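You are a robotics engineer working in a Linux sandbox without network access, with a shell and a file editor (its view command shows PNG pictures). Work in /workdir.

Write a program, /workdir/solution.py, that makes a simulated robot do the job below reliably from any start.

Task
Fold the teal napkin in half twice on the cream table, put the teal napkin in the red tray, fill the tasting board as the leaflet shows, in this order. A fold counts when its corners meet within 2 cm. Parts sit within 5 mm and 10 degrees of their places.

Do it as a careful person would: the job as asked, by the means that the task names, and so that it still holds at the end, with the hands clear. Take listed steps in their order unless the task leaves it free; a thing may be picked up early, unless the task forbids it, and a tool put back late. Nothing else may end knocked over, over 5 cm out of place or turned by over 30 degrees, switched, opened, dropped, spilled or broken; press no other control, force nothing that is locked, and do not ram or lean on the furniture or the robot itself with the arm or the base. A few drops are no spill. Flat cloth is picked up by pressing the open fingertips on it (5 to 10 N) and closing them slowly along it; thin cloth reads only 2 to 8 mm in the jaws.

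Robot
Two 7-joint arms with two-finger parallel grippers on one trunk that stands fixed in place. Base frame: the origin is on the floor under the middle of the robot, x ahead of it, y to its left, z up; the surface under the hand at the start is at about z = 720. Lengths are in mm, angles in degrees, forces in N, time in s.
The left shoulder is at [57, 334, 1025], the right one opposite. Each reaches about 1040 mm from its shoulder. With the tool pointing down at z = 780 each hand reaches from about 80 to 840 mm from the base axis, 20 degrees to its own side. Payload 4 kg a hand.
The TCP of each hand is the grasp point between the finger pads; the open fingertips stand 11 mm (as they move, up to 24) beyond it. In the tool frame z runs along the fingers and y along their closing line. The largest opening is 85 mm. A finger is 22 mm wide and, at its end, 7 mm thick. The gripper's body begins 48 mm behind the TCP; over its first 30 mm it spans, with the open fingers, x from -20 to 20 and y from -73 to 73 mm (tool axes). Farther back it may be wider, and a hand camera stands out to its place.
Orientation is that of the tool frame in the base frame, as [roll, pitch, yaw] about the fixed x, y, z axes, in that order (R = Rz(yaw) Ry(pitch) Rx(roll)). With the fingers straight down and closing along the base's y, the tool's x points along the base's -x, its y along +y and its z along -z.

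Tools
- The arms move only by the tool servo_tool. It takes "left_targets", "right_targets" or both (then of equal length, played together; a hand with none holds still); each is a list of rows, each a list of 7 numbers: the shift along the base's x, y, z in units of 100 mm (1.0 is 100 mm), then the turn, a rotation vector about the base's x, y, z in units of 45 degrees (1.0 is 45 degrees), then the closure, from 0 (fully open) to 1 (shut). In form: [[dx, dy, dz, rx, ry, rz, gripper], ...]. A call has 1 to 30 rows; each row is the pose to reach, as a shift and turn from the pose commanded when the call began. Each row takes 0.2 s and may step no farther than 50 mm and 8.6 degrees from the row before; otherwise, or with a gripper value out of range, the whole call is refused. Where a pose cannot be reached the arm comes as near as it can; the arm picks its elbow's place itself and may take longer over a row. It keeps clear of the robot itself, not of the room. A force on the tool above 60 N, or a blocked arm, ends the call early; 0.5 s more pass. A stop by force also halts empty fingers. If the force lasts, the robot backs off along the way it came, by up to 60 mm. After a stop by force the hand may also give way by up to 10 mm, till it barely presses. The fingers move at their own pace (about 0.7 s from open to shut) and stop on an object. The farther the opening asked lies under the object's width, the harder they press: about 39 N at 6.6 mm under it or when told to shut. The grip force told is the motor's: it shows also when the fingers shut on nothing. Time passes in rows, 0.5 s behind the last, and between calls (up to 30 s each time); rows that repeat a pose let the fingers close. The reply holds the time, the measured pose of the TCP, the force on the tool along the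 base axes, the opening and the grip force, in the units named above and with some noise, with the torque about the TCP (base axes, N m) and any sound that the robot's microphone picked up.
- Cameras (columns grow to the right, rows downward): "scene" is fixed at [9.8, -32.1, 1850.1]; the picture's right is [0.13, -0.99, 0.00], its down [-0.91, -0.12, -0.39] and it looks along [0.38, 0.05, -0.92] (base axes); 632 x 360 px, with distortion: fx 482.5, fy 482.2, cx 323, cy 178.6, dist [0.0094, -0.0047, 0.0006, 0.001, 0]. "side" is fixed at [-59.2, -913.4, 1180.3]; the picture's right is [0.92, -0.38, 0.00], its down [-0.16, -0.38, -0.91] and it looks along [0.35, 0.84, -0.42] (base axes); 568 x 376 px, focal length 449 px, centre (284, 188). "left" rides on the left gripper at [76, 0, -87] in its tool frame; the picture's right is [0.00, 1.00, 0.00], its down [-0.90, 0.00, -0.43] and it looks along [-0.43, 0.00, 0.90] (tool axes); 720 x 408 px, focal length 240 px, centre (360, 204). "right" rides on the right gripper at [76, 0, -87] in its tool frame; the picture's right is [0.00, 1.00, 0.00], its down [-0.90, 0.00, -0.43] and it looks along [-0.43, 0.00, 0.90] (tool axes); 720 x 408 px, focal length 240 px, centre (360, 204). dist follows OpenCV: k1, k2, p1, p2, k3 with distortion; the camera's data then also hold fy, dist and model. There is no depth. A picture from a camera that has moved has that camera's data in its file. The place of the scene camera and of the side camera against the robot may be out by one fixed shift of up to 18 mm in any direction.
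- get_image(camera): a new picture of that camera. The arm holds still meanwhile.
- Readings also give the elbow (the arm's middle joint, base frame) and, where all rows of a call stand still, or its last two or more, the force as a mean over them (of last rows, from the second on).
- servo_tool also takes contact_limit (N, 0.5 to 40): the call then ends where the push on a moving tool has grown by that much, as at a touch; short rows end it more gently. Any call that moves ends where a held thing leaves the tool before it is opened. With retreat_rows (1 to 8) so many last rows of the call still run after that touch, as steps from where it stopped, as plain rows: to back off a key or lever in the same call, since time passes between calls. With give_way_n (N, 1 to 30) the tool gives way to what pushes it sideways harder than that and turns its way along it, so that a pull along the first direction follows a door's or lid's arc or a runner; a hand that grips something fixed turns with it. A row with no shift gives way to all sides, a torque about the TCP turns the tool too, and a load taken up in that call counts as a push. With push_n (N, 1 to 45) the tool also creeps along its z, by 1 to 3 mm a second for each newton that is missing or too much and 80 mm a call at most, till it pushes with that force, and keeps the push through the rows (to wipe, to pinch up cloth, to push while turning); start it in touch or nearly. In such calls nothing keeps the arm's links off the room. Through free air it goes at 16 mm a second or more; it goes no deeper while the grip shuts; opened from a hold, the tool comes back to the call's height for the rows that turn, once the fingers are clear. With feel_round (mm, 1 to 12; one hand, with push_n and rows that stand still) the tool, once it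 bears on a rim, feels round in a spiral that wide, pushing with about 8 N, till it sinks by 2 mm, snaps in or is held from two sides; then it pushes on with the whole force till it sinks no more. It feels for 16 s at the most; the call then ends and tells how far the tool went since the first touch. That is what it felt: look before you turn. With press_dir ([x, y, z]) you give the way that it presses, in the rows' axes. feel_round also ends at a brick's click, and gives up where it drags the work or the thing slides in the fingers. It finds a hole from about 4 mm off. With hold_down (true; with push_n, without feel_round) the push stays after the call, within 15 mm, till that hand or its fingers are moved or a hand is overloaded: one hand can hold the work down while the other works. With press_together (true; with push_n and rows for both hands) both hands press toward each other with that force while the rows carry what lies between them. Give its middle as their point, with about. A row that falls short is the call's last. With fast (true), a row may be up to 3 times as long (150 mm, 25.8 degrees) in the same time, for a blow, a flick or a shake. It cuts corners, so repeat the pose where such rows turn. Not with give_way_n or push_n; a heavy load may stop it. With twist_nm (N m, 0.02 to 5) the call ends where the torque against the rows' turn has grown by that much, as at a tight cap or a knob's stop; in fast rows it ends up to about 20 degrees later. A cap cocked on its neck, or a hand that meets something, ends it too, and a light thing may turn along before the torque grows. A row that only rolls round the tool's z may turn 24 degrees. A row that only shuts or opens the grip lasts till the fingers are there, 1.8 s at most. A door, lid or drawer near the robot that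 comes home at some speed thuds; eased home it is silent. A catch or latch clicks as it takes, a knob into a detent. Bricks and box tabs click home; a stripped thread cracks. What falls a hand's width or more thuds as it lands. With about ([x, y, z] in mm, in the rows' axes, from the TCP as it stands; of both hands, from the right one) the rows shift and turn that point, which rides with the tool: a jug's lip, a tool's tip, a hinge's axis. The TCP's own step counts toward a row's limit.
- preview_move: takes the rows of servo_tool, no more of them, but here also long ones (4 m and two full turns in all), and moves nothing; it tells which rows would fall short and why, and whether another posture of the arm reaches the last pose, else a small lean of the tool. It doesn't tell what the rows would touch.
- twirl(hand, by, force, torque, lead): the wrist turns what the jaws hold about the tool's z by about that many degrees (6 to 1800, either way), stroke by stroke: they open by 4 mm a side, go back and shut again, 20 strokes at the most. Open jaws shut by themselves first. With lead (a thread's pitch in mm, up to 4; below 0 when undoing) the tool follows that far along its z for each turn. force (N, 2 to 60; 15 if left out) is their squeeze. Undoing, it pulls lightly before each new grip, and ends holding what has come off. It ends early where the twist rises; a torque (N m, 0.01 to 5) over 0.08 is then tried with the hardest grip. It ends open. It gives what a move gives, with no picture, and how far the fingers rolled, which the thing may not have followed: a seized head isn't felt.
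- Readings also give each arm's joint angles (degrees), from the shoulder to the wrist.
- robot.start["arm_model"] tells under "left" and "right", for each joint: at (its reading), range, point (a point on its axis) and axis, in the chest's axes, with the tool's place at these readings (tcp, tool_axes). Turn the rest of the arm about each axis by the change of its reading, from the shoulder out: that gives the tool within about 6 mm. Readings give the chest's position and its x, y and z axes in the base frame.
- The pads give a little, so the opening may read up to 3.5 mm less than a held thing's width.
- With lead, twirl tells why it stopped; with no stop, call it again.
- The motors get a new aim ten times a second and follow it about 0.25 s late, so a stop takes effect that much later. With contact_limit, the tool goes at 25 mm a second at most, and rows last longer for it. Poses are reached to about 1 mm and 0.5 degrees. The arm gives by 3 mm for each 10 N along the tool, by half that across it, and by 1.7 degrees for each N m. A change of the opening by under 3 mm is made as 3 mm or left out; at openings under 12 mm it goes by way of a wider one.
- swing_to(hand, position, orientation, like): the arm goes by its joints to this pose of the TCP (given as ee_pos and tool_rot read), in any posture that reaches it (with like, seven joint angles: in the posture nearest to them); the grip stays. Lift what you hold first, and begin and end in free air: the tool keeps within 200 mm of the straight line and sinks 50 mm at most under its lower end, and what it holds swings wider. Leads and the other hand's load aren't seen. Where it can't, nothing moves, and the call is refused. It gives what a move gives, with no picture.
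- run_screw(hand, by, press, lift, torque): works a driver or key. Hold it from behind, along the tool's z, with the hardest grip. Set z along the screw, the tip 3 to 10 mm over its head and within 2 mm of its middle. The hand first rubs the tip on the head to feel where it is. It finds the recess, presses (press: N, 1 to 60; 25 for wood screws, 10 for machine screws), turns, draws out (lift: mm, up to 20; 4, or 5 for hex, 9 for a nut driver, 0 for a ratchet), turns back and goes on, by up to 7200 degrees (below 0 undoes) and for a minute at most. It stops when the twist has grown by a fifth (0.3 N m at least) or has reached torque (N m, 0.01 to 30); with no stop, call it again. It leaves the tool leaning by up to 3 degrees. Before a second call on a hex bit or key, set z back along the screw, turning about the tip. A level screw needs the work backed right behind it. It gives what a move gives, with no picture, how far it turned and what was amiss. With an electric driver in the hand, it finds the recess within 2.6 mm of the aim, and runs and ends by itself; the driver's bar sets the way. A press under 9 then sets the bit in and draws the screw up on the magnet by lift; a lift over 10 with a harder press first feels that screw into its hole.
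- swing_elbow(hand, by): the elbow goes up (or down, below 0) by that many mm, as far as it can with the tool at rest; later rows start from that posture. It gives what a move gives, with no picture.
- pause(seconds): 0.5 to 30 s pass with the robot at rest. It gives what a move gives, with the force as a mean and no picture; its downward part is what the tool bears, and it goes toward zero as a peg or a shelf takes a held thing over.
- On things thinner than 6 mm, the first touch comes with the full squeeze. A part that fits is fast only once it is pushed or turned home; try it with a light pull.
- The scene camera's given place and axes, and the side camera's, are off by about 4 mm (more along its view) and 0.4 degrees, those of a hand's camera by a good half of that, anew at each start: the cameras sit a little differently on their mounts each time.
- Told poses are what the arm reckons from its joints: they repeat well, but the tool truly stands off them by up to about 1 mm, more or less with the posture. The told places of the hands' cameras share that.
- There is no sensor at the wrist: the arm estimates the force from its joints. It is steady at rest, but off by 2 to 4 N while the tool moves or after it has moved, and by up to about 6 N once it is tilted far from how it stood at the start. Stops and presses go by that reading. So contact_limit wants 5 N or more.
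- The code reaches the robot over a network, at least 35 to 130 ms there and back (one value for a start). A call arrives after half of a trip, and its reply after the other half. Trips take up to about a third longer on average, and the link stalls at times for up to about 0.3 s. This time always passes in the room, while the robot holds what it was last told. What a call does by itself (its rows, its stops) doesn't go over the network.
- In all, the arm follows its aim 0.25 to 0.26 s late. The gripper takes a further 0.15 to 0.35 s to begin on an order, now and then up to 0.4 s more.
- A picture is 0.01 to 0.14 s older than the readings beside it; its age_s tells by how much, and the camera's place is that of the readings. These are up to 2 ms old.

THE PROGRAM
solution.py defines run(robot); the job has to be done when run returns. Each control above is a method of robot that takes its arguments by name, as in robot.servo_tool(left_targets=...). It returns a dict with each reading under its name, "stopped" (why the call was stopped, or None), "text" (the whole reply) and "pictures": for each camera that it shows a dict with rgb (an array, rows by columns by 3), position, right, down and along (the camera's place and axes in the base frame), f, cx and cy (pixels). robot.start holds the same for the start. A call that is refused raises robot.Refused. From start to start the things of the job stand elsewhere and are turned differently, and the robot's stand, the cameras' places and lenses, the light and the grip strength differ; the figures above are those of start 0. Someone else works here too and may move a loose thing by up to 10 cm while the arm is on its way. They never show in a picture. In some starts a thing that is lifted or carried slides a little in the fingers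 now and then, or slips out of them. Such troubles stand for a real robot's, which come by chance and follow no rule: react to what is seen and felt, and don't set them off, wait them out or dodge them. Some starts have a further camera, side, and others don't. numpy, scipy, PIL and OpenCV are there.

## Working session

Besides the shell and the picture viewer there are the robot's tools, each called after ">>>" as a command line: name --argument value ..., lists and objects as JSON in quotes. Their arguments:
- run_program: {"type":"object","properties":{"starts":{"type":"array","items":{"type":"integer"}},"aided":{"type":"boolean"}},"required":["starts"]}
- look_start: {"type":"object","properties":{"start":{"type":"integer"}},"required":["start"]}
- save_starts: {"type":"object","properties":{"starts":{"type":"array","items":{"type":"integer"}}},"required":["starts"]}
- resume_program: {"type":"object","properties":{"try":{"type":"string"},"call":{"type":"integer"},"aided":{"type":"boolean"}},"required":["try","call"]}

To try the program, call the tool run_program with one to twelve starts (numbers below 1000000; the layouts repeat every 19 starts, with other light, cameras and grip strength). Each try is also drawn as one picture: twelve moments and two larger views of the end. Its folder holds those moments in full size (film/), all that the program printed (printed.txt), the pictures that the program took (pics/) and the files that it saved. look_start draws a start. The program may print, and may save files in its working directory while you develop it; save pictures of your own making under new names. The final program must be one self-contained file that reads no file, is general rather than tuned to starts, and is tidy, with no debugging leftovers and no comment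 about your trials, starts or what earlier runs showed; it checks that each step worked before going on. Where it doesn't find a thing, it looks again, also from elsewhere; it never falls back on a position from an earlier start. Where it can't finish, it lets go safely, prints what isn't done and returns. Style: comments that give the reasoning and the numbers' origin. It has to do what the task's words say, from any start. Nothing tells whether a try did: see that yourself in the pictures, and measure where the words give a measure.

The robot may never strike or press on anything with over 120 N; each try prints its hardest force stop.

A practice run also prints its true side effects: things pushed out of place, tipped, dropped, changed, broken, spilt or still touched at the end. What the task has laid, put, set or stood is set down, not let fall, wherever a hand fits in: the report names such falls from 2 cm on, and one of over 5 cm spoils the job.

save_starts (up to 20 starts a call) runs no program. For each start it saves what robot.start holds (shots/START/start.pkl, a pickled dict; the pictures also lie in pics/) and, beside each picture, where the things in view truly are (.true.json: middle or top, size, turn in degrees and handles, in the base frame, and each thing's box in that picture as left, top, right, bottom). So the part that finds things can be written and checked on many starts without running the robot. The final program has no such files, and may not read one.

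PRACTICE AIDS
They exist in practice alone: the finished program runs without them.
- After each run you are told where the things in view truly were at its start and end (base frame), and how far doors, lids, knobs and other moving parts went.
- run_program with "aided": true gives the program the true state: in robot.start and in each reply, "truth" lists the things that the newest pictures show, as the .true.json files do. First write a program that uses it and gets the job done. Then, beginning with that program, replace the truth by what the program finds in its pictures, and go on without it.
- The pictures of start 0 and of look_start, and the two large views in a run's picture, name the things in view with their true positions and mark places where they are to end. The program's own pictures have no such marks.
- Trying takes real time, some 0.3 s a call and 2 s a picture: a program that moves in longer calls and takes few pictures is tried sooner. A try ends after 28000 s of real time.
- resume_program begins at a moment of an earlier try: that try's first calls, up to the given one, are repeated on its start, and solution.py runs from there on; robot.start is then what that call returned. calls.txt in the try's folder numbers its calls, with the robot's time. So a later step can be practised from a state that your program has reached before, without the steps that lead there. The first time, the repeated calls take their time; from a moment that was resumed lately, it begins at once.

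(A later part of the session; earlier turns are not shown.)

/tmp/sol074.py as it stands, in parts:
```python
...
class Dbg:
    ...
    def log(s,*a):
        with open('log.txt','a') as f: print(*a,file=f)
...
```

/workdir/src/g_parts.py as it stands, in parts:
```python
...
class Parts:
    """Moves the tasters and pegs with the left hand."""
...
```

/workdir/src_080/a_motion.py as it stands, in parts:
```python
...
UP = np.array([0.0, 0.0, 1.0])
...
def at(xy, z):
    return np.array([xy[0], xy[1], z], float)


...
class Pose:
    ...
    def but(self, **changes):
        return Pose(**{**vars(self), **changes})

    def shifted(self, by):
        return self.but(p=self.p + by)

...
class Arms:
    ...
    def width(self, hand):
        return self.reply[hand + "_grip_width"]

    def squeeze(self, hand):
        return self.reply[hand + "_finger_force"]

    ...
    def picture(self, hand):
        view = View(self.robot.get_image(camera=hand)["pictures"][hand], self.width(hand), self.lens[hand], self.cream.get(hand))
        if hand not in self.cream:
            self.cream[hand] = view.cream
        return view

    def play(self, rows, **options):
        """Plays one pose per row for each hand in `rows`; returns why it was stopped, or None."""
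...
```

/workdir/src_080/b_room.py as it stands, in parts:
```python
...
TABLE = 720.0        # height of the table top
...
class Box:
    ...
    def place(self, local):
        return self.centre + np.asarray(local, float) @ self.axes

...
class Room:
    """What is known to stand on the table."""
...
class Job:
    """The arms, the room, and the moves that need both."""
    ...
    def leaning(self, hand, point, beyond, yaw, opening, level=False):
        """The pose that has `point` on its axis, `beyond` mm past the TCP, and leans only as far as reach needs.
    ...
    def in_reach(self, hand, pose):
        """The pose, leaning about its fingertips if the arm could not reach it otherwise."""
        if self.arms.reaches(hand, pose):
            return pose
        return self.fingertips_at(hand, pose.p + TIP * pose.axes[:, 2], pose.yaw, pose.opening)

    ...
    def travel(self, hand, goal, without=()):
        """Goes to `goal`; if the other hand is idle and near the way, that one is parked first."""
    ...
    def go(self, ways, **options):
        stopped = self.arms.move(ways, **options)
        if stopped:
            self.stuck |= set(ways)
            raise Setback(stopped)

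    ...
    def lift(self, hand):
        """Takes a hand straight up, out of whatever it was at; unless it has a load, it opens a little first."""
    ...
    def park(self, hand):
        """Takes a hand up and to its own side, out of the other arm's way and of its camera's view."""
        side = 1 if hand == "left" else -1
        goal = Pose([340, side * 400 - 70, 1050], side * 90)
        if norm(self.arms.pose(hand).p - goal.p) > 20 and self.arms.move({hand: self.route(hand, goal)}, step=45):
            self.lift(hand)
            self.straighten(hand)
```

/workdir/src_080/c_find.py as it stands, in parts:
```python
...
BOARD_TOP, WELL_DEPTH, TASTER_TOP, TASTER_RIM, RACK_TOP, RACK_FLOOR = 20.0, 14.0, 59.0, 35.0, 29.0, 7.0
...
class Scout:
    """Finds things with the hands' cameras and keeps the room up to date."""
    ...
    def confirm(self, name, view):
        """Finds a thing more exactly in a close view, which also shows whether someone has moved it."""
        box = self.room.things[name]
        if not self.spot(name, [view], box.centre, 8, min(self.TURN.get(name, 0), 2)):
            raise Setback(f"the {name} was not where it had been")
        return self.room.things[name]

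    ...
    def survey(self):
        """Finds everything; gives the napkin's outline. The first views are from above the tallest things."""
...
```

```bash
cd /workdir && sed -n 250,280p src/f_napkin.py; cat src/e_cloth.py; cat src/d_outline.py
```

```text
        Stretched between the hands, the halves cannot hang askew; drawn over the edge, neither lags behind the other.
        """
        arms, edge = self.arms, self.room.near_edge
        dbg.truth('pinched', 'right')  #D
        taken, left, right = {hand: arms.pose(hand) for hand in HANDS}, self.tips("left"), self.tips("right")
        middle, half, turn = (left + right) / 2, (norm((left - right)[:2]) + stretch) / 2, 90 - bearing(left - right)
        length = (SIDE - FOLD_OPENING) / 2 + 4

        def station(x, height, pitch=30, part=1.0):
            """Both hands' poses. Their fingers point back, as far as reach allows, the way that the cloth will trail."""
            for pitch in sorted(range(0, 46, 3), key=lambda other: abs(other - pitch)):
                poses = {}
                for hand, side in zip(HANDS, (1, -1)):
                    pose = taken[hand].turned(turn * part)
                    pose.lean = pose.lean * [1 - part, 1] - pitch * heading(0)
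                    tips = at([x, middle[1]] + side * half * heading(90 - turn * (1 - part)), TABLE + 2 + height)
                    poses[hand] = pose.but(p=tips - TIP * pose.axes[:, 2])
                if all(arms.reaches(hand, pose) for hand, pose in poses.items()):
                    break
            return poses

        def through(stations, **options):
            self.carry({hand: [poses[hand] for poses in stations] for hand in HANDS}, **options)

        # The hems go down in the gap between the table and the robot's stand, which may be only 50 mm wide, and they
        # splay by 20 mm each way. So they pass the stand's top on the table's side, and the table's on the stand's side.
        dip = max(edge - 45, (edge + STAND[0]) / 2 + 12)
        through([station(middle[0], 35, 0, 0), station(middle[0], 65, 0, 0)], step=20)
        dbg.log('  lifted', dbg.ws())  #D
        through([station(middle[0], length + 45, 0, 0), station(edge + 70, length + 45), station(dip + 15, length + 45)], step=20, rest=3)
        dbg.truth('hang', 'right'); dbg.log('  ', dbg.ws())  #D


class Cloth:
    """Looks at the napkin, pinches it, and trails it over the table."""

    def __init__(self, job, centre):
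        self.job, self.arms, self.room = job, job.arms, job.room
        self.centre = centre   # where the napkin was last seen or laid
        self.body = {}         # for each grip: the bearing in which the cloth leaves it, less the hand's yaw
        self.grip = {}         # for each grip on a corner: its depth and opening

    def outline(self, hand, z=TABLE + 1):
        return Outline(self.arms.picture(hand), self.room, z)

    def look(self, height=480.0, yaw=-90.0, z=TABLE + 1):
        """The whole outline, from the right hand's camera."""
        self.job.park("left")
        for attempt in range(4):
            outline = Outline(self.job.view("right", self.centre, height + 50 * attempt, yaw), self.room, z)
            if outline.area:
                moved, self.centre = norm(outline.centre - self.centre), outline.centre
                if outline.whole and (moved < 60 or attempt):
                    break
        if not outline.area:
            raise GiveUp("the napkin is not to be seen")
        dbg.cloth('look', outline)  #D
        return outline

    def pinch_pose(self, hand, xy, ridge, opening=PINCH_OPENING, turn=0.0):
        """The hand's pose for a ridge at xy along the bearing `ridge`, with room to turn by `turn` afterwards.

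        It leans, about the closing line, only where it could not reach or would come too near to something.
        """
        options = []
        for half in (0, 180):
            yaw = self.arms.allowed_yaw(hand, xy, ridge + half)
            strain = max(abs(yaw + t - self.arms.middle_yaw(hand, xy)) for t in (0, turn))
            for lean in range(-36, 37, 3):
                pose = Pose(at(xy, TABLE + 11 * np.sin(np.radians(abs(lean)))), yaw, lean * heading(yaw), opening)
                pose.p -= tip_reach(opening) * pose.axes[:, 2]
                if self.arms.reaches(hand, pose) and self.job.gap(hand, pose) > 2:
                    cost = max(strain - 120, 0) + 3 * max(12 - self.job.gap(hand, pose), 0) + abs(lean)
                    options.append((cost + 0.03 * abs(yaw - self.arms.yaw[hand]), pose))
        if not options:
            raise Setback("no hand can get at the napkin there")
        return min(options, key=lambda option: option[0])[1]

    def touch(self, hand, pose):
        """Sets the fingertips down on the cloth; gives the pose in which they bear on it."""
        self.job.go({hand: pose.shifted(9 * UP)}, step=30)
        self.arms.move({hand: pose.shifted(-8 * UP)}, step=4, contact_limit=5)
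        return self.arms.pose(hand)

    def press(self, rows, force=PINCH_FORCE, **options):
        self.arms.play(rows, **({"push_n": force, "press_dir": [0, 0, -1]} if force else {}), **options)

    def withdraw(self, ways, step):
        """Takes open hands off the cloth. The robot stops if cloth that clung to a finger drops off, which is no fault here."""
        if "left the tool" in (self.arms.move(ways, step=step) or ""):
            self.arms.move({hand: poses[-1] for hand, poses in ways.items()}, step=step)

    def tighten(self, hands, layers, force=PINCH_FORCE):
        """Jaws that have stopped on a wad stay weak; it unrolls when they ease off and shut again."""
        arms = self.arms
        for ease in (6, 10, 14):
            loose = [hand for hand in hands if arms.width(hand) > 2 * LAYER * layers + 1.2 or arms.squeeze(hand) < 12]
            if loose:
                dbg.log('    wad', dbg.ws())  #D
                self.press({hand: [arms.pose(hand).but(opening=o) for o in (arms.width(hand) + ease, 0)] for hand in loose}, force)
                dbg.log('    again', dbg.ws())  #D

    def pinch(self, hand, pose, body, layers=2, force=PINCH_FORCE):
        """Presses the open fingertips on the cloth and shuts them slowly along it; tells whether they hold a ridge."""
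        now = self.touch(hand, pose)
        self.press({hand: [now.but(opening=pose.opening * part) for part in (1, 0.85, 0.7, 0.5, 0.3, 0.15, 0, 0)]}, force)
        self.tighten([hand], layers, force)
        self.job.go({hand: self.arms.pose(hand).shifted(6 * UP)}, step=3)
        self.body[hand] = body - pose.yaw
        dbg.log('  pinch', hand, now.p, round(now.yaw), now.lean.round(), 'op', pose.opening, 'w', self.arms.width(hand), self.arms.squeeze(hand))  #D
        if 1.3 < self.arms.width(hand) < 12:   # two layers read 1.5 to 2 mm; less is only a fringe, much more is not cloth
            return True
        self.withdraw({hand: [self.arms.pose(hand).but(opening=pose.opening), pose.shifted(40 * UP)]}, 15)
        return False

    def pinch_at(self, hand, pose, body):
        """Pinches at a place on a hem, a little deeper in and wider each time that it fails."""
        for attempt in range(3):
            if self.pinch(hand, pose.shifted(at(3 * attempt * heading(body), 0)).but(opening=pose.opening + 5 * attempt), body):
                return
        raise Setback("the fingers shut on no cloth")

    def gather(self, hands):
        """Raises a ridge between fingertips that stand open just above flat cloth, and shuts them on it.

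        They bear on the cloth only until the ridge is complete. If they went on, they would drag more of the
        uppermost layer after them, from one side only, and that layer would come out short.
        """
        arms = self.arms
        now = {hand: arms.pose(hand) for hand in hands}
        self.press({hand: [pose.but(opening=pose.opening - RIDGE * max(part, 0)) for part in np.linspace(-0.5, 1, 10)]
                    for hand, pose in now.items()})
        dbg.log('  half', dbg.ws(), [(arms.pose(h).p[2].round(1), arms.force(h)[2].round(1)) for h in hands])  #D
        now = {hand: arms.pose(hand).shifted(3.5 * UP) for hand in hands}   # the arm has given by 2.4 mm
        arms.play({hand: [pose.but(opening=pose.opening * part) for part in (1, 1, 0.5, 0, 0)] for hand, pose in now.items()})
        dbg.log('  pinched', dbg.ws(), [(arms.pose(h).p[2].round(1), arms.force(h)[2].round(1)) for h in hands])  #D

    def flatten(self, openings):
        """`gather` in reverse, up to each hand's opening."""
        self.press({hand: [self.arms.pose(hand).but(opening=max(o, 13)) for o in np.linspace(-12, opening, 12)]
                    for hand, opening in openings.items()})
        self.withdraw({hand: [self.arms.pose(hand).shifted(14 * UP)] for hand in openings}, 40)

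    def pinch_layers(self, grips, layers):
        """Pinches one or two flat layers with both hands at once, which raises one straight ridge between them.

        If a hand lacks a layer or has crumpled its ridge, the ridge is flattened and taken anew.
        """
        arms, least = self.arms, {1: 1.6, 2: 2.95}[layers]   # a ridge of one layer reads 2.3 to 2.8 mm, one of two 3 to 4.3
        for _ in range(4):
            self.job.go({hand: [pose.shifted(9 * UP), pose.shifted(3 * UP)] for hand, pose in grips.items()}, step=30)
            self.gather(HANDS)
            self.tighten(HANDS, layers, 0)
            # The pads give by 0.02 mm for each newton.
            thick = {hand: arms.width(hand) + 0.02 * arms.squeeze(hand) for hand in HANDS}
            dbg.truth('try', 'right')  #D
            if all(least < thick[hand] < least + 3.5 for hand in HANDS):
                return
            self.flatten({hand: pose.opening + 4 for hand, pose in grips.items()})
            grips = {hand: pose.but(opening=pose.opening + 3 * (thick[hand] < least)) for hand, pose in grips.items()}
        raise Setback("the fingers do not get all layers of the napkin")

    def take_corner(self, hand, corner, grip=FREE_CORNER, turn=0.0, single=False):
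        """Finds a corner again from close by and pinches a ridge along its bisector, which leaves no crease in a hem.

        With `single` it wants the upper layer alone: the less room between the fingers, the fewer layers rise.
        """
        depth, opening = grip
        for attempt in range(3):
            pose = self.pinch_pose(hand, corner.p + depth * corner.inward, bearing(corner.inward), opening, turn)
            self.job.travel(hand, pose.shifted(100 * UP))
            corner = (self.outline(hand).corner_like(corner, 70)
                      or Outline(self.job.view(hand, corner.p, 270, pose.yaw), self.room).corner_like(corner, 115))
            if corner is None:
                raise Setback("the napkin's corner is no longer where it was")
            body, self.grip[hand] = bearing(corner.inward), (depth, opening)
            pose = self.pinch_pose(hand, corner.p + depth * corner.inward, body, opening, turn)
            if norm((pose.p - self.arms.pose(hand).p)[:2]) > 35 or abs(pose.yaw - self.arms.yaw[hand]) > 40:
                self.job.travel(hand, pose.shifted(70 * UP))
            if not self.pinch(hand, pose, body):
                depth, opening = depth + 12, opening + 10
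            elif single and attempt < 2 and self.arms.width(hand) > 2 * LAYER + 0.85:
                self.iron(hand, pose, opening + 4)
                depth, opening = max(depth - 8, 16), opening - 8
            else:
                return
        raise Setback("the fingers shut on no cloth")

    def iron(self, hand, pose, opening=PINCH_OPENING + 14):
        """A pinch in reverse: opening under pressure, the fingertips draw a ridge or a crease flat."""
        now = self.touch(hand, pose.but(opening=0.0))
        self.press({hand: [now.but(opening=opening * part) for part in (0, 0.2, 0.4, 0.6, 0.8, 1, 1, 1)]})
        now = self.arms.pose(hand)
        self.withdraw({hand: [now.shifted(10 * UP), now.shifted(50 * UP)]}, 14)

    def iron_corner(self, hand, corner, across):
        """Irons a corner across its bisector, which takes out a ridge, or along it, which turns a dog's ear back."""
        depth, opening = (30, PINCH_OPENING + 14) if across else (2 * corner.blunt + 14, 4 * corner.blunt + 24)
        pose = self.pinch_pose(hand, corner.p + depth * corner.inward, bearing(corner.inward) + 90 * (not across))
        self.job.travel(hand, pose.but(opening=0.0).shifted(35 * UP))
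        self.iron(hand, pose, min(opening, FULL_OPEN))

    def uncurl(self, hand, corner):
        """Strokes a curled tip outwards and presses it flat; it is met near its end, or the whole cloth would slide."""
        pose = self.pinch_pose(hand, corner.p + 7 * corner.inward, bearing(corner.inward) + 90, 0.0)
        self.job.travel(hand, pose.shifted(at(30 * corner.inward, 40)))
        self.job.go({hand: [pose.shifted(at(30 * corner.inward, 10)), pose.shifted(at(9 * corner.inward, 8))]}, step=12)
        self.arms.move({hand: [pose.shifted(2 * UP), pose.shifted(-8 * UP)]}, step=4, contact_limit=5)
        self.job.go({hand: pose.shifted(40 * UP)}, step=20)

    def holds(self, hand):
        """Empty jaws shut to nothing."""
        return self.arms.opening[hand] < 1 and self.arms.width(hand) > 0.45

    def tips(self, hand):
        pose = self.arms.pose(hand)
        return pose.p + TIP * pose.axes[:, 2]

    def carry(self, ways, **options):
        stopped = self.arms.move(ways, **options)
        if stopped or not all(self.holds(hand) for hand in ways):
            raise Setback(stopped or "the napkin slipped from the fingers")

    def held_at(self, hand, point, body):
        """The pose with the fingertips at `point` and the cloth leaving them along the bearing `body`."""
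        middle = self.arms.middle_yaw(hand, point)
        yaw = np.clip(self.arms.allowed_yaw(hand, point, body - self.body[hand]), middle - 155, middle + 155)
        return self.job.fingertips_at(hand, point, yaw, 0.0)

    def over_table(self, longest, shortest, low):
        """A course for `trail` that lays cloth of a length between the two given down on the table.

        The lower end first brushes the table over a shallow ramp, which turns it backwards; then the hands sink a
        little less than they advance, which keeps the cloth taut.
        """
        run = 15 + 1.1 * (shortest - 46 - low)
        return [(run + 2 * (longest - shortest + 48), longest + 8), (run, shortest - 40), (15, low + 6), (0, low)]

    def over_edge(self, length, x, low):
        """A course for `trail` that dips the cloth beyond the table's near edge and draws it over that edge up to x.

        The table is too slippery to turn back a tip that touches down pointing forwards, but the edge always does.
        """
        edge = self.room.near_edge
        dip = x - max(edge - 40, (edge + STAND[0]) / 2)
        return [(dip, length + STAND[1] - TABLE + 20), (dip, length - 75), (x - edge - 45, 85), (15, low + 12), (0, low)]

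    def trail(self, ends, way, course):
        """Lifts the napkin until it hangs free, then lays it down behind hands that go along `way`.

        `ends` holds each hand's last pose; `course` lists how far back from there, and how high, the fingertips are.
        """
        arms, hands = self.arms, list(ends)
        last = {hand: pose.p + TIP * pose.axes[:, 2] for hand, pose in ends.items()}

        def pose(hand, point, like):
            return self.job.in_reach(hand, like.but(p=point - TIP * like.axes[:, 2]))

        def on_course(hand, back, height):
            return pose(hand, at(last[hand][:2] - back * way, max(TABLE + height, last[hand][2])), ends[hand].but(lean=upright[hand]))

        # Up over the cloth's own middle, so that it sweeps nothing; then across, two hands swinging round each other.
        upright = {hand: end.lean * (abs(unit(end.lean) @ way) < 0.5) for hand, end in ends.items()}
        now = {hand: self.tips(hand) for hand in hands}
        first = {hand: last[hand][:2] - course[0][0] * way for hand in hands}
        here, there = (np.mean([points[hand][:2] for hand in hands], axis=0) for points in (now, first))
        over, top = (here + self.centre) / 2, TABLE + course[0][1] + 20
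        ways = {}
        for hand in hands:
            start, arm, final = arms.pose(hand), now[hand][:2] - here, first[hand] - there
            ways[hand] = [start.shifted(25 * UP), pose(hand, at(over + arm, max(top, now[hand][2] + 25)), start)]
            for t in (1 / 3, 2 / 3, 1):
                side = heading(bearing(arm) + t * wrap(bearing(final) - bearing(arm))) * (norm(arm) + t * (norm(final) - norm(arm)))
                like = start.towards(ends[hand].but(lean=upright[hand]), t)
                ways[hand].append(pose(hand, at(over + t * (there - over) + side, top), like))
        self.carry({hand: poses[:1] for hand, poses in ways.items()}, step=10)
        self.carry({hand: poses[1:] for hand, poses in ways.items()}, step=30, rest=4)
        dbg.truth('hang', 'scene')  #D
        # Reach may ask for another lean halfway along a leg than at its ends.
        points = [np.array(a) + t * (np.array(b) - a) for a, b in zip(course, course[1:]) for t in (0, 0.5)]
        self.carry({hand: [on_course(hand, *point) for point in points] + [ends[hand]] for hand in hands}, step=22)
        self.centre = np.mean([point[:2] for point in last.values()], axis=0) - way * course[0][1] / 2

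    def let_go(self, wipes):
        """Opens the fingers and wipes each pair away by its vector, which lays the ridge over instead of hooking it."""
        now = {hand: self.arms.pose(hand).but(opening=40.0) for hand in wipes}
        self.arms.move(now, rest=2)
        self.arms.move({hand: [pose.shifted(at(wipes[hand], 0)), pose.shifted(at(1.2 * wipes[hand], 70))]
                        for hand, pose in now.items()}, step=14)

    def floor(self, xy):
        """The lowest height at which opening fingertips stay clear of what stands at xy."""
        return max([TABLE + 6] + [TABLE + box.height + 8 for box in self.room.solids() + [self.room.things["tray"]]
                                  if box.distance(np.array(xy[:2])) < 40])

    def put_down(self, over):
        """Lets go of whatever the hands still hold. If it hangs, they first lay it down by the place `over`.

        So they do if it lies across the tray's rim, on which it would catch and drag the tray along when it is taken up.
        """
        holding = [hand for hand in HANDS if self.holds(hand)]
        for hand in set(HANDS) - set(holding):
            if self.arms.opening[hand] < 30:
                self.let_go({hand: np.zeros(2)})
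            self.job.park(hand)
        if holding:
            now = {hand: self.tips(hand) for hand in holding}
            if any(point[2] > TABLE + 50 or self.room.things["tray"].distance(point[:2]) < 15 for point in now.values()):
                shift, ways = over - np.mean(list(now.values()), axis=0)[:2], {}
                for hand, point in now.items():
                    end, top, yaw = point[:2] + shift, max(point[2] + 30, TABLE + 130), self.arms.pose(hand).yaw
                    ways[hand] = [self.job.fingertips_at(hand, p, yaw, 0.0)
                                  for p in (at(point, top), at(end, top), at(end, self.floor(end) + 25))]
                self.arms.move(ways, step=25)
                self.centre = (self.centre + over) / 2
            self.let_go({hand: np.zeros(2) for hand in holding})


# ------------------------------------------------------------------ napkin

SIDE = 310.0          # the napkin's edge
STAND = (150.0, 740.0)   # x and z of the front edge of the robot's own stand
PINCH_FORCE = 8.0     # within the 5 to 10 N that pick cloth up
PINCH_OPENING = 46.0  # flat cloth needs this much room between the fingers to buckle into a ridge
FOLD_OPENING = 48.0   # enough to raise two layers; with more room they buckle beside the middle
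RIDGE = 33.0          # the width of cloth that stands up in a ridge
HEM_DEPTH = 15.0      # pinch this far in from a hem: half a finger's width and 4 mm
FREE_CORNER = (33.0, PINCH_OPENING)   # depth along the bisector and opening at which both fingertips stand on cloth
HEAP_CORNER = (18.0, 34.0)            # the same for a corner of the heap, where other layers begin close behind it
PATIENCE = 2250.0     # seconds after which spreading is given up
UNDOING = 700.0       # seconds that it may take to get a folded napkin flat again
LAYER = 0.7           # what each thickness of cloth adds to the reading of the shut jaws


def shortest_hem(corners):
    return min(norm(a.p - b.p) for a, b in zip(corners, corners[1:] + corners[:1]))


class Corner:
    """A convex corner of an outline: its legs' directions and straight lengths, and by how much its tip is missing."""

    def __init__(self, p, legs, lengths, blunt=0.0):
        self.p, self.legs, self.lengths, self.blunt = p, legs, lengths, blunt
        self.inward = unit(legs[0] + legs[1])
        self.angle = float(np.degrees(np.arccos(np.clip(legs[0] @ legs[1], -1, 1))))

    def misses(self, xy):
        """By how many degrees the better leg misses a place."""
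        way = unit(xy[:2] - self.p)
        return float(np.degrees(np.arccos(np.clip(max(leg @ way for leg in self.legs), -1, 1))))


class Outline:
    """The napkin as seen from above in one picture, taken as lying at height z."""

    def __init__(self, view, room, z=TABLE + 1):
        self.view, self.corners, self.points, self.area, self.whole = view, [], np.zeros((0, 2)), 0.0, False
        seen = view.clear > 0
        if "rack" in room.things:   # the spoons are teal too, and so are their pictures on the leaflet
            seen &= ~view.covered_by(room.things["rack"]) & ~view.covered_by(room.things["leaflet"], slanted=True)
        # Traced at three times the picture's size, the edge is good to a fraction of a pixel.
        teal = np.where(seen, view.teal - 0.15 * (view.logs[..., 1] < np.log(55)), 0)   # black is noisy
        large = cv2.resize(teal.astype(np.float32), None, fx=3, fy=3, interpolation=cv2.INTER_LINEAR)
        mask = cv2.morphologyEx((large > 0.24).astype(np.uint8), cv2.MORPH_OPEN, np.ones((5, 5)))
        mask = cv2.morphologyEx(mask, cv2.MORPH_CLOSE, np.ones((5, 5)))
        contour = max(cv2.findContours(mask, cv2.RETR_EXTERNAL, cv2.CHAIN_APPROX_NONE)[0], key=cv2.contourArea, default=None)
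        if contour is None or cv2.contourArea(contour) < 9 * 250:
            return
        pixels = (contour[:, 0] - 1) / 3
        places = ndimage.gaussian_filter1d(view.on_plane(pixels, z), 1.5, axis=0, mode="wrap")
        # At a spacing of 1 mm an index is a length.
        run = np.concatenate([[0], np.cumsum(np.linalg.norm(np.diff(places, axis=0), axis=1))])
        along = np.arange(0, min(run[-1], 4000))
        self.points = np.stack([np.interp(along, run, places[:, k]) for k in (0, 1)], 1)
        inside = ndimage.binary_erosion(seen, iterations=3)[tuple(np.round(pixels[:, ::-1]).astype(int).T)]
        self.real = np.interp(along, run, inside) > 0.99   # False where the view ends rather than the napkin
        moments = cv2.moments(self.points.astype(np.float32))
        self.area, self.whole = moments["m00"], bool(self.real.all())
        self.centre = np.array([moments["m10"], moments["m01"]]) / self.area
        self.corners = self._find_corners(20, 4)
        # Where a tip is curled up, the corner shows only in the longer straight hems that lead to it.
        for corner in self._find_corners(50, 18):
            near = [c for c in self.corners if norm(c.p - corner.p) < 30]
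            if corner.angle < 108 and min(corner.lengths) > 65 and all(c.angle > 105 for c in near):
                self.corners = [c for c in self.corners if c not in near] + [corner]

    def _find_corners(self, leg, skip):
        """The corners between legs of at least that length, which are taken to begin `skip` mm from the tip."""
        points, count, corners = self.points, len(self.points), []
        back, ahead = np.roll(points, leg, 0) - points, np.roll(points, -leg, 0) - points
        winding = np.sign(np.sum(points[:, 0] * np.roll(points[:, 1], -1) - points[:, 1] * np.roll(points[:, 0], -1)))
        cross = winding * (ahead[:, 0] * back[:, 1] - ahead[:, 1] * back[:, 0])
        angle = np.degrees(np.arctan2(cross, np.sum(ahead * back, 1))) % 360
        lowest = ndimage.minimum_filter1d(angle + 1e-6 * np.arange(count), leg + 1, mode="wrap")
        for i in np.flatnonzero((angle < 140) & (angle + 1e-6 * np.arange(count) <= lowest)):
            if not self.real[np.arange(i - leg, i + leg) % count].all():
                continue
            lines, lengths = [], []
            for way in (1, -1):
                run = points[(i + way * np.arange(min(330, count // 2))) % count]
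                length = leg
                while length + 5 < len(run) and self.line(run[skip:length + 5])[2] < 1.8 + length / 70:
                    length += 5
                lines.append(self.line(run[skip:min(length, skip + 41)]))
                lengths.append(norm(run[min(length, len(run) - 1)] - run[0]))
            (p, u, _), (q, v, _) = lines
            crossing = p + u * ((q - p) @ perp(v)) / (u @ perp(v)) if abs(u @ perp(v)) > 0.2 else points[i]
            place = crossing if norm(crossing - points[i]) < skip + 4 else points[i]
            corners.append(Corner(place, (u, v), lengths, float(np.linalg.norm(points - place, axis=1).min())))
        return corners

    @staticmethod
    def line(run):
        """Middle, direction and largest deviation of the line through a run of points."""
        middle = run.mean(0)
        way = np.linalg.svd(run - middle, full_matrices=False)[2][0]
        way = way * np.sign(way @ (run[-1] - run[0]))
        return middle, way, float(np.abs((run - middle) @ perp(way)).max())

    def corner_near(self, xy, within):
        near = [c for c in self.corners if norm(c.p - xy) < within]
        return min(near, key=lambda c: norm(c.p - xy) + 0.2 * abs(c.angle - 90), default=None)

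    def corner_like(self, corner, within):
        """The corner that another view showed, even if the cloth has been drawn or turned a little since."""
        near = [c for c in self.corners if norm(c.p - corner.p) < (within if c.inward @ corner.inward > 0.75 else 25)]
        return min(near, key=lambda c: norm(c.p - corner.p) + 0.5 * abs(c.angle - corner.angle) - 0.3 * min(*c.lengths, 50), default=None)

    def rectangle(self):
        """The smallest rectangle round the outline."""
        centre, size, yaw = cv2.minAreaRect(self.points.astype(np.float32))
        return Box(centre, yaw, size, 0)

    def corner_of_hems(self, near, ways):
        """Where the two hems would meet that run from near a place in about those directions; None if they are not there."""
        lines, offsets = [], self.points - near
        for way in ways:
            run = self.points[(np.abs(offsets @ way - 72) < 35) & (np.abs(offsets @ perp(way)) < 32)]
            if len(run) < 50:
                return None
            lines.append(self.line(run[np.argsort(run @ way)]))
        (p, u, _), (q, v, _) = lines
        place = p + u * ((q - p) @ perp(v)) / (u @ perp(v))
        return Corner(place, (u, v), (100, 100), float(np.linalg.norm(self.points - place, axis=1).min()))

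    def square(self):
        """If the napkin lies nearly flat, its corners: near right, far right, far left, near left."""
        if not self.whole or self.area < 0.87 * SIDE ** 2:
            return None
        box, corners = self.rectangle(), []
        box = Box(box.centre, wrap(box.yaw, 90), (SIDE, SIDE), 0)
        for place in box.corners():
            corner = self.corner_near(place, 32)
            if corner is None or corner.angle > 108:   # a dog's ear has no tip to show
                corner = self.corner_of_hems(place, -np.sign(box.local(place))[:, None] * box.axes)
            if corner is None or corner.angle > 108 or corner.blunt > 17:
                return None
            corners.append(corner)
        return corners if shortest_hem(corners) > SIDE - 42 else None

    def notch(self, box):
        """The span of the step that layers out of line leave at the box's hindmost corner: their tips are that far apart."""
        local = box.local(self.points)
        return norm(local[np.argmin(local @ heading(16))] - local[np.argmin(local @ heading(74))])

    def edge_towards(self, inside, way):
        """Where the ray from a place inside the outline leaves it."""
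        offsets = self.points - inside
        on_ray = offsets[(np.abs(offsets @ perp(way)) < 6) & (offsets @ way > 0)]
        return inside + way * np.median(on_ray @ way)
```

```bash
cd /workdir && cat exp/e21.py exp/e14.py; grep -n "PEGS\b" -A6 src/c_find.py | head -40; grep -n "PATIENCE\|UNDOING" src/*.py; cat cd.py sf2.py; ls runs | tail -5
```

```text
Arms=X
def run(robot):
    job=Job(Arms(robot),Room()); scout=Scout(job); parts=Parts(job,scout); a=job.arms
    scout.survey(); job.park('right'); log('surveyed',a.reply['clock'],time.strftime("%H:%M:%S"))
    P={'A':[7]*4,'B':[13,13,13,7,7,7,7],'C':[14,14,14,11,11,7.5,7.5,7.5],'D':[11,11,11,7.5,7.5,7.5,7.5]}
    for slot in (40,80):
        def grip():
            rack=job.room.things['rack']; foot=at(rack.place((0,slot)),TABLE+RACK_FLOOR)
            return job.leaning('left',foot+66*UP,0,rack.yaw+90,28.0,level=True)
        job.travel('left',job.in_reach('left',grip().shifted(110*UP))); scout.confirm('rack',a.picture('left'))
        pose=grip(); job.go({'left':pose.shifted(32*UP)},step=30); job.go({'left':pose},step=5,contact_limit=10)
        for rep in range(2):
            for k in 'BCDA':
                a.play({'left':[pose.but(opening=o) for o in P[k]]})
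                log(slot,k,a.width('left'),a.squeeze('left'),a.reply['clock'])
                a.play({'left':[pose.but(opening=28.)]*2})
        job.lift('left')
    log('end',a.reply['clock'],time.strftime("%H:%M:%S"))
run0=run; Arms=X
Dbg.now=lambda s:time.strftime("%M:%S")
def run(robot):
    k=start_no(); dbg.cap2=1100; dbg.V=dict(napkin=False,board=True); rng=np.random.default_rng(k)
    todo={'number in hole 1','wafer in '+FLAVOURS[k%3],'spoon in hole %d'%(2+k//3%3)}
    ins,ff,sv=Parts.insert,Parts.find_foot,Scout.survey
    def survey(s):
        o=sv(s); s.room.things['napkin']=Box(o.centre,0,(0,0),50,120); return o
    def insert(s,kind,name,*a): s.name=name; return ins(s,kind,name,*a)
    def find_foot(s,kind,mouth,turn):
        ff(s,kind,mouth,turn)
        if s.name in todo:
            todo.remove(s.name); now=s.arms.pose('left'); goal=s.with_foot_at(mouth+35*UP,turn); t=rng.uniform(0.2,0.92)
            a,b,_=s.job.route('left',goal); p=a.towards(b,t); s.arms.move({'left':[a,a.towards(b,t/2),p.but(opening=30.)]},step=20,rest=3)
            log('DROP',kind,round(t,2),s.foot_place().round()); raise Setback('drop')
    ov=Parts.over; todo.add(FLAVOURS[(k+1)%3])
    def over(s,name,foot,height):
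        turn=ov(s,name,foot,height)
        if name in todo:
            todo.remove(name); now=s.arms.pose('left'); off=(0,0,5) if k%2 else (95,0,-8)
            ps=[now.shifted(np.add(off,at(rng.normal(size=2)*12,0))).but(lean=42*heading(a)) for a in rng.permutation(12)*30]
            p=next((p for p in ps if s.arms.reaches('left',p) and s.arms.reaches('left',p.shifted(50*UP)) and s.room.hand_gap(p,[name])>8 and abs(norm(s.arms.extension('left',p))-520)<150),now)
            s.arms.move({'left':[now.shifted(50*UP),p.shifted(50*UP),p,p.but(opening=75.),p.but(opening=75.),p.but(opening=75.),p.but(opening=75.),p.but(opening=75.).shifted(40*UP)]},step=25,rest=3)
            log('DROP',name,s.foot_place().round()); raise Setback('drop')
        return turn
    Parts.over=over
    Parts.insert,Parts.find_foot,Scout.survey=insert,find_foot,survey
    Tray.clear_away=lambda *a:None
    try: run0(robot)
    except Limit: log('LIMIT')
13:PEGS = {"number": Peg(88, 9, 9, 28, 3.2, 5.0, 2.0, 14.0), "spoon": Peg(88, 6, 3, 18, 0.0, 3.9, 0.0, 14.0),
14-        "wafer": Peg(70, 10, 10, 10, 3.2, 5.5, 7.0, 23.0)}
15-SLOTS = {y: kind for y, kind in zip(range(-120, 121, 40), ["number"] + 3 * ["spoon"] + 3 * ["wafer"])}
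16-SHAPES = {   # footprint, height and rounding
17-    "table": ((610, 1290), 0, 0), "board": ((96, 245), BOARD_TOP, 0), "rack": ((50, 275), 95, 0),
18-    "leaflet": ((193, 420), 265, 0), "tray": ((210, 210), 20, 10), **{name: ((0, 0), TASTER_TOP, 25) for name in FLAVOURS},
19-}
--
39:    return Box(place, yaw, (PEGS[kind].thickness, PEGS[kind].width), foot + PEGS[kind].length)
40-
41-
42-def peg_points(kind, place, foot):
43-    """Points on a peg that stands at `place` with its foot at that height."""
44-    across, heights = {"number": ((-11, 11), (62, 72, 85)), "spoon": ((-5, 0, 5), (66, 75, 84)),
45-                       "wafer": ((-2, 2), (42, 50, 58, 66))}[kind]
--
213:        peg = PEGS[self.kind]
214-        stem = lattice([0], [0], np.linspace(-1, 1, 18) * (peg.length - peg.stem) / 2)
215-        head = lattice([0], np.array([-1, 1]) * (peg.width - peg.thickness) / 2, peg.length / 2 - np.array([5, 12, 19]))
216-        balls, radii = np.concatenate([stem, head]), np.repeat([peg.stem / 2, peg.thickness / 2], [len(stem), len(head)])
217-
218-        def placed(change):
219-            return middle + change[:3], Rotation.from_rotvec(change[3:] / 40) * start
--
239:        return self.middle + (length - PEGS[self.kind].length / 2) * self.axis
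240-
241-
242-class Scout:
243-    """Finds things with the hands' cameras and keeps the room up to date."""
244-
245-    SURE = {"table": 0.5, "leaflet": 0.4, "board": 0.7, "tray": 0.7, "rack": 0.73, **dict.fromkeys(FLAVOURS, 0.5)}
--
331:        seen = [(local, view.hole(at(board.place(local), TABLE + BOARD_TOP), PEGS[kind].bore)) for local, kind in HOLES.items()]
332-        return [(local, place) for local, place in seen if place is not None]
333-
334-    def calibrate(self, hand, name, height):
335-        """Finds how far a camera sits off its told place: that error turns with the hand, while a thing stays put."""
336-        yaws = (25, 205) if hand == "left" else (-90, -270)
337-        seen = []
src/d_outline.py:14:PATIENCE = 2250.0     # seconds after which spreading is given up
src/d_outline.py:15:UNDOING = 700.0       # seconds that it may take to get a folded napkin flat again
src/f_napkin.py:183:        while self.arms.reply["clock"] < PATIENCE:
src/f_napkin.py:409:            if self.arms.reply["clock"] > PATIENCE - UNDOING:
import numpy as np, itertools
C={3886:[[816,-205,725],[821,-213,733],[827,-212,733],[826,-211,732]],
3887:[[660,-242,736],[663,-237,725],[663,-236,728],[657,-256,733]],
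3888:[[450,-247,731],[442,-242,725],[442,-238,728],[447,-241,733]],
3889:[[479,-293,732],[476,-279,725],[496,-279,726],[500,-287,733]],
3890:[[404,-375,725],[416,-379,731],[417,-373,732],[416,-374,731]],
3891:[[517,-331,725],[529,-339,727],[540,-327,728],[528,-328,733]],
3892:[[668,-284,725],[676,-292,734],[679,-293,732],[678,-293,729]],
3893:[[537,-361,725],[537,-361,728],[537,-356,727],[539,-358,726]],
3894:[[642,-252,725],[644,-273,730],[653,-266,731],[649,-256,731]],
3895:[[448,-311,725],[447,-326,734],[459,-321,728],[457,-320,726]],
3896:[[704,-397,725],[712,-404,730],[713,-397,731],[712,-397,731]],
3897:[[745,-270,726],[743,-271,727],[741,-268,725],[734,-286,726]]}
for k,c in C.items() if __name__=="__main__" else ():
    c=np.array(c,float); d=lambda i,j,n=3:np.linalg.norm((c[i]-c[j])[:n])
    print(k,'hems',[round(d(i,(i+1)%4),1) for i in range(4)],'diag',round(d(0,2),1),round(d(1,3),1),'max xy %.1f'%max(d(i,j,2) for i,j in itertools.combinations(range(4),2)),'from mean %.1f'%np.linalg.norm(c-c.mean(0),axis=1).max())
from ld import *
import mont,re,glob
ims=[]
class R: things={}
for s in range(3886,3898):
    d=f'runs/080_start{s}'; calls=[l.split() for l in open(d+'/calls.txt')]
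    pics=[f for f in sorted(glob.glob(d+'/pics/*.png'),key=lambda f:int(f.split('/')[-1].split('_')[0])) if '/000_' not in f]
    gi=[float(c[1]) for c in calls if c[-1]=='get_image']; off=len(gi)-len(pics)
    T=list(zip(gi[off:],pics)); P=open(d+'/printed.txt').read()
    t1=float(re.findall(r'(\d+) s: (?:finished folding|the corners of the second)',P)[-1]); t2=float(re.search(r'(\d+) s: finished putting the napkin',P)[1])
    for t,tag in ((t1,'a'),(t2,'b')):
        f=[f for tt,f in T if tt<t+0.6 and 'right' in f][-1]
        v=load(f); o=Outline(v,R,TABLE+6); b=o.rectangle()
        if tag=='a': turns=round(wrap(0-b.yaw)/90)
        else:
            own=np.array({3886:(822,-210),3887:(661,-243),3888:(445,-242),3889:(488,-284),3890:(413,-375),3891:(528,-331),3892:(675,-290),3893:(537,-359),3894:(647,-262),3895:(453,-320),3896:(710,-399),3897:(741,-274)}[s])
            turns=round(wrap(bearing(own-b.centre)+135-b.yaw)/90)
        b=Box(b.centre,b.yaw+90*turns,b.size[::-1] if turns%2 else b.size,0)
        xs=np.linspace(100,-100,260); G=b.place(np.stack(np.meshgrid(xs,xs,indexing='ij'),-1).reshape(-1,2))
        uv=np.asarray(v.pixels(np.c_[G,np.full(len(G),TABLE+6)]),np.float32).reshape(260,260,2)
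        im=cv2.remap(cv2.imread(f),uv[...,0],uv[...,1],cv2.INTER_CUBIC); im=np.clip(im*1.4,0,255).astype(np.uint8)
        txt=f'{s}{tag} {b.size.round()} f{o.area/b.size.prod():.3f} n{o.notch(b):.0f}'; print(txt,round(b.yaw),end=' | ')
        cv2.putText(im,txt,(2,12),0,0.42,(0,0,0),1); ims.append(im)
    import cd
    c=np.array(cd.C[s],float); l=b.local(c); print([(l[i]-l.mean(0)).round().astype(int).tolist()+[int(c[i,2])] for i in range(4)])
mont.mont(ims,'view/m.png',6,260)
080_start3893
080_start3894
080_start3895
080_start3896
080_start3897
```

```bash
cd /workdir && cat > exp/e22.py <<'EOF'
Arms=X
def run(robot):
    job=Job(Arms(robot),Room()); scout=Scout(job); parts=Parts(job,scout); a=job.arms
    scout.survey(); job.park('right'); log('surveyed',a.reply['clock'],time.strftime("%H:%M:%S"))
    for slot in (40,80,120):
        def grip():
            rack=job.room.things['rack']; foot=at(rack.place((0,slot)),TABLE+RACK_FLOOR)
            return job.leaning('left',foot+66*UP,0,rack.yaw+90,28.0,level=True)
        job.travel('left',job.in_reach('left',grip().shifted(110*UP))); scout.confirm('rack',a.picture('left'))
        pose=grip(); job.go({'left':pose.shifted(32*UP)},step=30); job.go({'left':pose},step=5,contact_limit=10)
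        out=[]
        for o in (9.5,9,9,8.5,8.5,8.5,8,8,8):
            job.go({'left':pose.but(opening=o)},rest=3)
            out.append('%.1f:%.1f/%.1f'%(o,a.width('left'),a.squeeze('left')))
            a.play({'left':[pose.but(opening=28.)]*2})
        log(slot,' '.join(out),a.reply['clock'])
        job.lift('left')
    log('end',a.reply['clock'],time.strftime("%H:%M:%S"))
    raise SystemError('experiment over')
EOF
./build.sh common e22; grep -n "def go" -A22 src/b_room.py src/a_motion.py | head -60; grep -n "def move" -A48 src/a_motion.py
```

```text
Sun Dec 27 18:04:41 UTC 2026
src/b_room.py:185:    def go(self, ways, **options):
src/b_room.py-186-        stopped = self.arms.move(ways, **options)
src/b_room.py-187-        if stopped:
src/b_room.py-188-            self.stuck |= set(ways)
src/b_room.py-189-            raise Setback(stopped)
src/b_room.py-190-
src/b_room.py-191-    def report(self, news):
src/b_room.py-192-        print(f"{self.arms.reply['clock']:.0f} s: {news}")
src/b_room.py-193-
src/b_room.py-194-    def retry(self, action, recover, times=3):
src/b_room.py-195-        for attempt in range(times):
src/b_room.py-196-            try:
src/b_room.py-197-                if attempt:
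src/b_room.py-198-                    recover()
src/b_room.py-199-                return action()
src/b_room.py-200-            except Setback as why:
src/b_room.py-201-                dbg.log('SETBACK', why)  #D
src/b_room.py-202-                reason = str(why)
src/b_room.py-203-                self.report(reason)
src/b_room.py-204-        raise GiveUp(reason)
src/b_room.py-205-
src/b_room.py-206-    def lift(self, hand):
src/b_room.py-207-        """Takes a hand straight up, out of whatever it was at; unless it has a load, it opens a little first."""
223:    def move(self, ways, step=40.0, rest=0, again=True, **options):
224-        """Moves each hand in `ways` through its poses in straight lines, `step` mm a row, then rests some rows."""
225-        ways = {hand: way if isinstance(way, list) else [way] for hand, way in ways.items()}
226-        now = {hand: self.pose(hand) for hand in ways}
227-        rows = {hand: [] for hand in ways}
228-        for goals in zip(*ways.values()):
229-            goals = dict(zip(ways, goals))
230-            count = 1
231-            for hand, goal in goals.items():
232-                turn = np.hypot(goal.yaw - now[hand].yaw, norm(goal.lean - now[hand].lean))
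233-                count = max(count, int(np.ceil(norm(goal.p - now[hand].p) / step)), int(np.ceil(turn / 7.5)))
234-            for hand, goal in goals.items():
235-                rows[hand] += [now[hand].towards(goal, (i + 1) / count) for i in range(count)]
236-            now = goals
237-        stopped = self.play({hand: poses + poses[-1:] * rest for hand, poses in rows.items()}, **options)
238-        if stopped and again and any(words in self.reply["text"] for words in ("would meet", "at its end")):
239-            # The elbows drift as the hands turn. At their highest, each is on its own side and the wrists are least bent.
240-            for hand in HANDS:
241-                self.call("swing_elbow", hand=hand, by=300)
242-            now = {hand: self.pose(hand) for hand in rows}
243-            reached = np.argmin(np.sum([[norm(pose.p - now[hand].p) + abs(pose.yaw - now[hand].yaw) for pose in rows[hand]]
244-                                        for hand in rows], axis=0))
245-            return self.move({hand: poses[reached:] for hand, poses in rows.items()}, step, rest, False, **options)
246-        return stopped
247-
248-
249-# ------------------------------------------------------------------ vision
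250-
251-# Each colour's middle and spread in `tint`, as red less green, blue less green, and green.
252-COLOURS = {
253-    "table": ((0.0, -0.02, -0.1), (0.05, 0.07, 0.6)),
254-    "white": ((-0.04, 0.17, -0.1), (0.06, 0.1, 0.5)),
255-    "wood": ((0.26, -0.24, -0.6), (0.14, 0.15, 0.9)),
256-    "red": ((0.9, 0.07, -1.1), (0.42, 0.25, 1.4)),
257-    "vanilla": ((0.0, -0.06, 0.0), (0.05, 0.09, 0.4)),
258-    "strawberry": ((0.3, 0.19, -0.25), (0.17, 0.1, 0.5)),
259-    "chocolate": ((0.24, -0.03, -1.05), (0.15, 0.1, 0.5)),
260-    "cup": ((-0.03, 0.15, -0.2), (0.08, 0.11, 0.7)),
261-    "yellow band": ((0.17, -1.0, -0.3), (0.16, 0.55, 0.8)),
262-    "pink band": ((0.7, 0.42, -0.7), (0.35, 0.22, 0.9)),
263-    "number": ((0.45, -0.65, -0.4), (0.22, 0.35, 0.6)),
264-    "wafer": ((0.2, -0.4, -0.5), (0.15, 0.22, 1.0)),
265-    "spoon": ((-0.8, 0.12, -0.3), (0.45, 0.3, 0.9)),
266-}
267-
268-
269-class View:
270-    """A picture with its camera: goes between pixels and places in the base frame."""
271-
```

>>> run_program --starts '[3890,3886,3893]' --aided true

```text
start 3890: the program crashed; ended at 156 s after 95 calls; force stops 0; side effects: none; picture: runs/081_start3890/film.png
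truly, at the start (base frame, mm): teal napkin middle [423.0, -102.0, 739.0], its own corners [[463.0, -1.0, 722.0], [467.0, -107.0, 721.0], [434.0, -214.0, 721.0], [340.0, -65.0, 721.0]], 23% lying open; cream table top [505.0, -100.0, 720.0], turned -90.0 degrees; red tray top [465.0, -477.0, 724.0], turned -106.0 degrees; vanilla taster middle [472.0, 372.0, 750.0], turned -89.0 degrees; wafer roll middle [551.0, 352.0, 762.0], turned -92.0 degrees; gelato spoon middle [547.0, 232.0, 771.0], turned -92.0 degrees; strawberry taster middle [467.0, 100.0, 750.0], turned -32.0 degrees; wafer roll middle [550.0, 312.0, 762.0], turned -92.0 degrees; gelato spoon middle [546.0, 192.0, 771.0], turned -92.0 degrees; chocolate taster middle [441.0, 265.0, 750.0], turned 2.0 degrees; wafer roll middle [549.0, 272.0, 762.0], turned -92.0 degrees; gelato spoon middle [545.0, 152.0, 771.0], turned -92.0 degrees; table number middle [544.0, 112.0, 771.0], turned -92.0 degrees; tasting leaflet middle [694.0, 302.0, 853.0], turned -90.0 degrees; garnish rack middle [547.0, 232.0, 734.0], turned -92.0 degrees; tasting board middle [330.0, 225.0, 730.0], turned -90.0 degrees
truly, at the end (base frame, mm): teal napkin middle [423.0, -102.0, 739.0], its own corners [[463.0, -1.0, 722.0], [467.0, -107.0, 721.0], [434.0, -214.0, 721.0], [340.0, -65.0, 721.0]], 23% lying open; cream table top [505.0, -100.0, 720.0], turned -90.0 degrees; red tray top [465.0, -477.0, 724.0], turned -106.0 degrees; vanilla taster middle [472.0, 372.0, 750.0], turned -89.0 degrees; wafer roll middle [547.0, 352.0, 762.0], turned -90.0 degrees; gelato spoon middle [545.0, 232.0, 771.0], turned -91.0 degrees; strawberry taster middle [467.0, 100.0, 750.0], turned -32.0 degrees; wafer roll middle [546.0, 312.0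, 762.0], turned -102.0 degrees; gelato spoon middle [545.0, 192.0, 771.0], turned -91.0 degrees; chocolate taster middle [441.0, 265.0, 750.0], turned 2.0 degrees; wafer roll middle [545.0, 272.0, 762.0], turned -80.0 degrees; gelato spoon middle [544.0, 152.0, 771.0], turned -91.0 degrees; table number middle [543.0, 112.0, 771.0], turned -91.0 degrees; tasting leaflet middle [694.0, 302.0, 853.0], turned -90.0 degrees; garnish rack middle [545.0, 232.0, 734.0], turned -91.0 degrees; tasting board middle [330.0, 225.0, 730.0], turned -90.0 degrees
Traceback (most recent call last):
  File "solution.py", line 2664, in run
    raise SystemError('experiment over')
SystemError: experiment over

start 3886: the program crashed; ended at 150 s after 95 calls; force stops 0; side effects: none; picture: runs/081_start3886/film.png
truly, at the start (base frame, mm): teal napkin middle [588.0, -137.0, 740.0], its own corners [[598.0, -18.0, 721.0], [652.0, -113.0, 721.0], [630.0, -250.0, 741.0], [494.0, -143.0, 721.0]], 24% lying open; cream table top [655.0, -50.0, 720.0], turned -90.0 degrees; red tray top [741.0, -284.0, 724.0], turned -93.0 degrees; vanilla taster middle [618.0, 370.0, 750.0], turned -86.0 degrees; wafer roll middle [659.0, 299.0, 762.0], turned -85.0 degrees; gelato spoon middle [669.0, 179.0, 771.0], turned -85.0 degrees; strawberry taster middle [494.0, 73.0, 750.0], turned -112.0 degrees; wafer roll middle [662.0, 259.0, 762.0], turned -85.0 degrees; gelato spoon middle [672.0, 139.0, 771.0], turned -85.0 degrees; chocolate taster middle [573.0, 85.0, 750.0], turned 101.0 degrees; wafer roll middle [666.0, 219.0, 762.0], turned -85.0 degrees; gelato spoon middle [676.0, 99.0, 771.0], turned -85.0 degrees; table number middle [679.0, 59.0, 771.0], turned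 -85.0 degrees; tasting board middle [480.0, 275.0, 730.0], turned -90.0 degrees; garnish rack middle [669.0, 179.0, 734.0], turned -85.0 degrees; tasting leaflet middle [833.0, 371.0, 853.0], turned -90.0 degrees
truly, at the end (base frame, mm): teal napkin middle [588.0, -137.0, 740.0], its own corners [[598.0, -18.0, 721.0], [652.0, -113.0, 721.0], [630.0, -250.0, 741.0], [494.0, -143.0, 721.0]], 24% lying open; cream table top [655.0, -50.0, 720.0], turned -90.0 degrees; red tray top [741.0, -284.0, 724.0], turned -93.0 degrees; vanilla taster middle [618.0, 370.0, 750.0], turned -86.0 degrees; wafer roll middle [661.0, 299.0, 762.0], turned -88.0 degrees; gelato spoon middle [670.0, 179.0, 771.0], turned -86.0 degrees; strawberry taster middle [494.0, 73.0, 750.0], turned -112.0 degrees; wafer roll middle [664.0, 259.0, 762.0], turned -83.0 degrees; gelato spoon middle [673.0, 139.0, 771.0], turned -86.0 degrees; chocolate taster middle [573.0, 85.0, 750.0], turned 101.0 degrees; wafer roll middle [667.0, 219.0, 762.0], turned -85.0 degrees; gelato spoon middle [676.0, 99.0, 771.0], turned -86.0 degrees; table number middle [679.0, 60.0, 771.0], turned -86.0 degrees; garnish rack middle [670.0, 179.0, 734.0], turned -86.0 degrees; tasting leaflet middle [833.0, 371.0, 853.0], turned -90.0 degrees; tasting board middle [480.0, 275.0, 730.0], turned -90.0 degrees
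Traceback (most recent call last):
  File "solution.py", line 2664, in run
    raise SystemError('experiment over')
SystemError: experiment over

start 3893: the program crashed; ended at 147 s after 95 calls; force stops 0; side effects: none; picture: runs/081_start3893/film.png
truly, at the start (base frame, mm): teal napkin middle [605.0, -165.0, 740.0], its own corners [[636.0, -47.0, 721.0], [671.0, -148.0, 721.0], [661.0, -232.0, 721.0], [495.0, -160.0, 722.0]], 23% lying open; cream table top [655.0, -150.0, 720.0], turned -90.0 degrees; red tray top [627.0, -420.0, 724.0], turned -102.0 degrees; vanilla taster middle [593.0, 199.0, 750.0], turned -117.0 degrees; wafer roll middle [690.0, 302.0, 762.0], turned -86.0 degrees; gelato spoon middle [698.0, 182.0, 771.0], turned -86.0 degrees; strawberry taster middle [601.0, 10.0, 750.0], turned 69.0 degrees; wafer roll middle [693.0, 262.0, 762.0], turned -86.0 degrees; gelato spoon middle [701.0, 142.0, 771.0], turned -86.0 degrees; chocolate taster middle [604.0, 341.0, 750.0], turned -65.0 degrees; wafer roll middle [695.0, 222.0, 762.0], turned -86.0 degrees; gelato spoon middle [704.0, 102.0, 771.0], turned -86.0 degrees; table number middle [707.0, 62.0, 771.0], turned -86.0 degrees; tasting board middle [480.0, 175.0, 730.0], turned -90.0 degrees; garnish rack middle [698.0, 182.0, 734.0], turned -86.0 degrees; tasting leaflet middle [849.0, 259.0, 853.0], turned -91.0 degrees
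truly, at the end (base frame, mm): teal napkin middle [605.0, -165.0, 740.0], its own corners [[636.0, -47.0, 721.0], [671.0, -148.0, 721.0], [661.0, -232.0, 721.0], [495.0, -160.0, 722.0]], 23% lying open; red tray top [627.0, -420.0, 724.0], turned -102.0 degrees; vanilla taster middle [593.0, 199.0, 750.0], turned -117.0 degrees; wafer roll middle [690.0, 302.0, 762.0], turned -86.0 degrees; gelato spoon middle [698.0, 182.0, 771.0], turned -86.0 degrees; strawberry taster middle [601.0, 10.0, 750.0], turned 69.0 degrees; wafer roll middle [693.0, 262.0, 762.0], turned -86.0 degrees; gelato spoon middle [701.0, 142.0, 771.0], turned -86.0 degrees; chocolate taster middle [604.0, 341.0, 750.0], turned -65.0 degrees; wafer roll middle [695.0, 222.0, 762.0], turned -86.0 degrees; gelato spoon middle [704.0, 102.0, 771.0], turned -86.0 degrees; table number middle [707.0, 62.0, 771.0], turned -86.0 degrees; tasting leaflet middle [849.0, 259.0, 853.0], turned -91.0 degrees; garnish rack middle [698.0, 182.0, 734.0], turned -86.0 degrees; tasting board middle [480.0, 175.0, 730.0], turned -90.0 degrees; red tray middle [627.0, -420.0, 730.0], turned -102.0 degrees
Traceback (most recent call last):
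  File "solution.py", line 2664, in run
    raise SystemError('experiment over')
SystemError: experiment over
```

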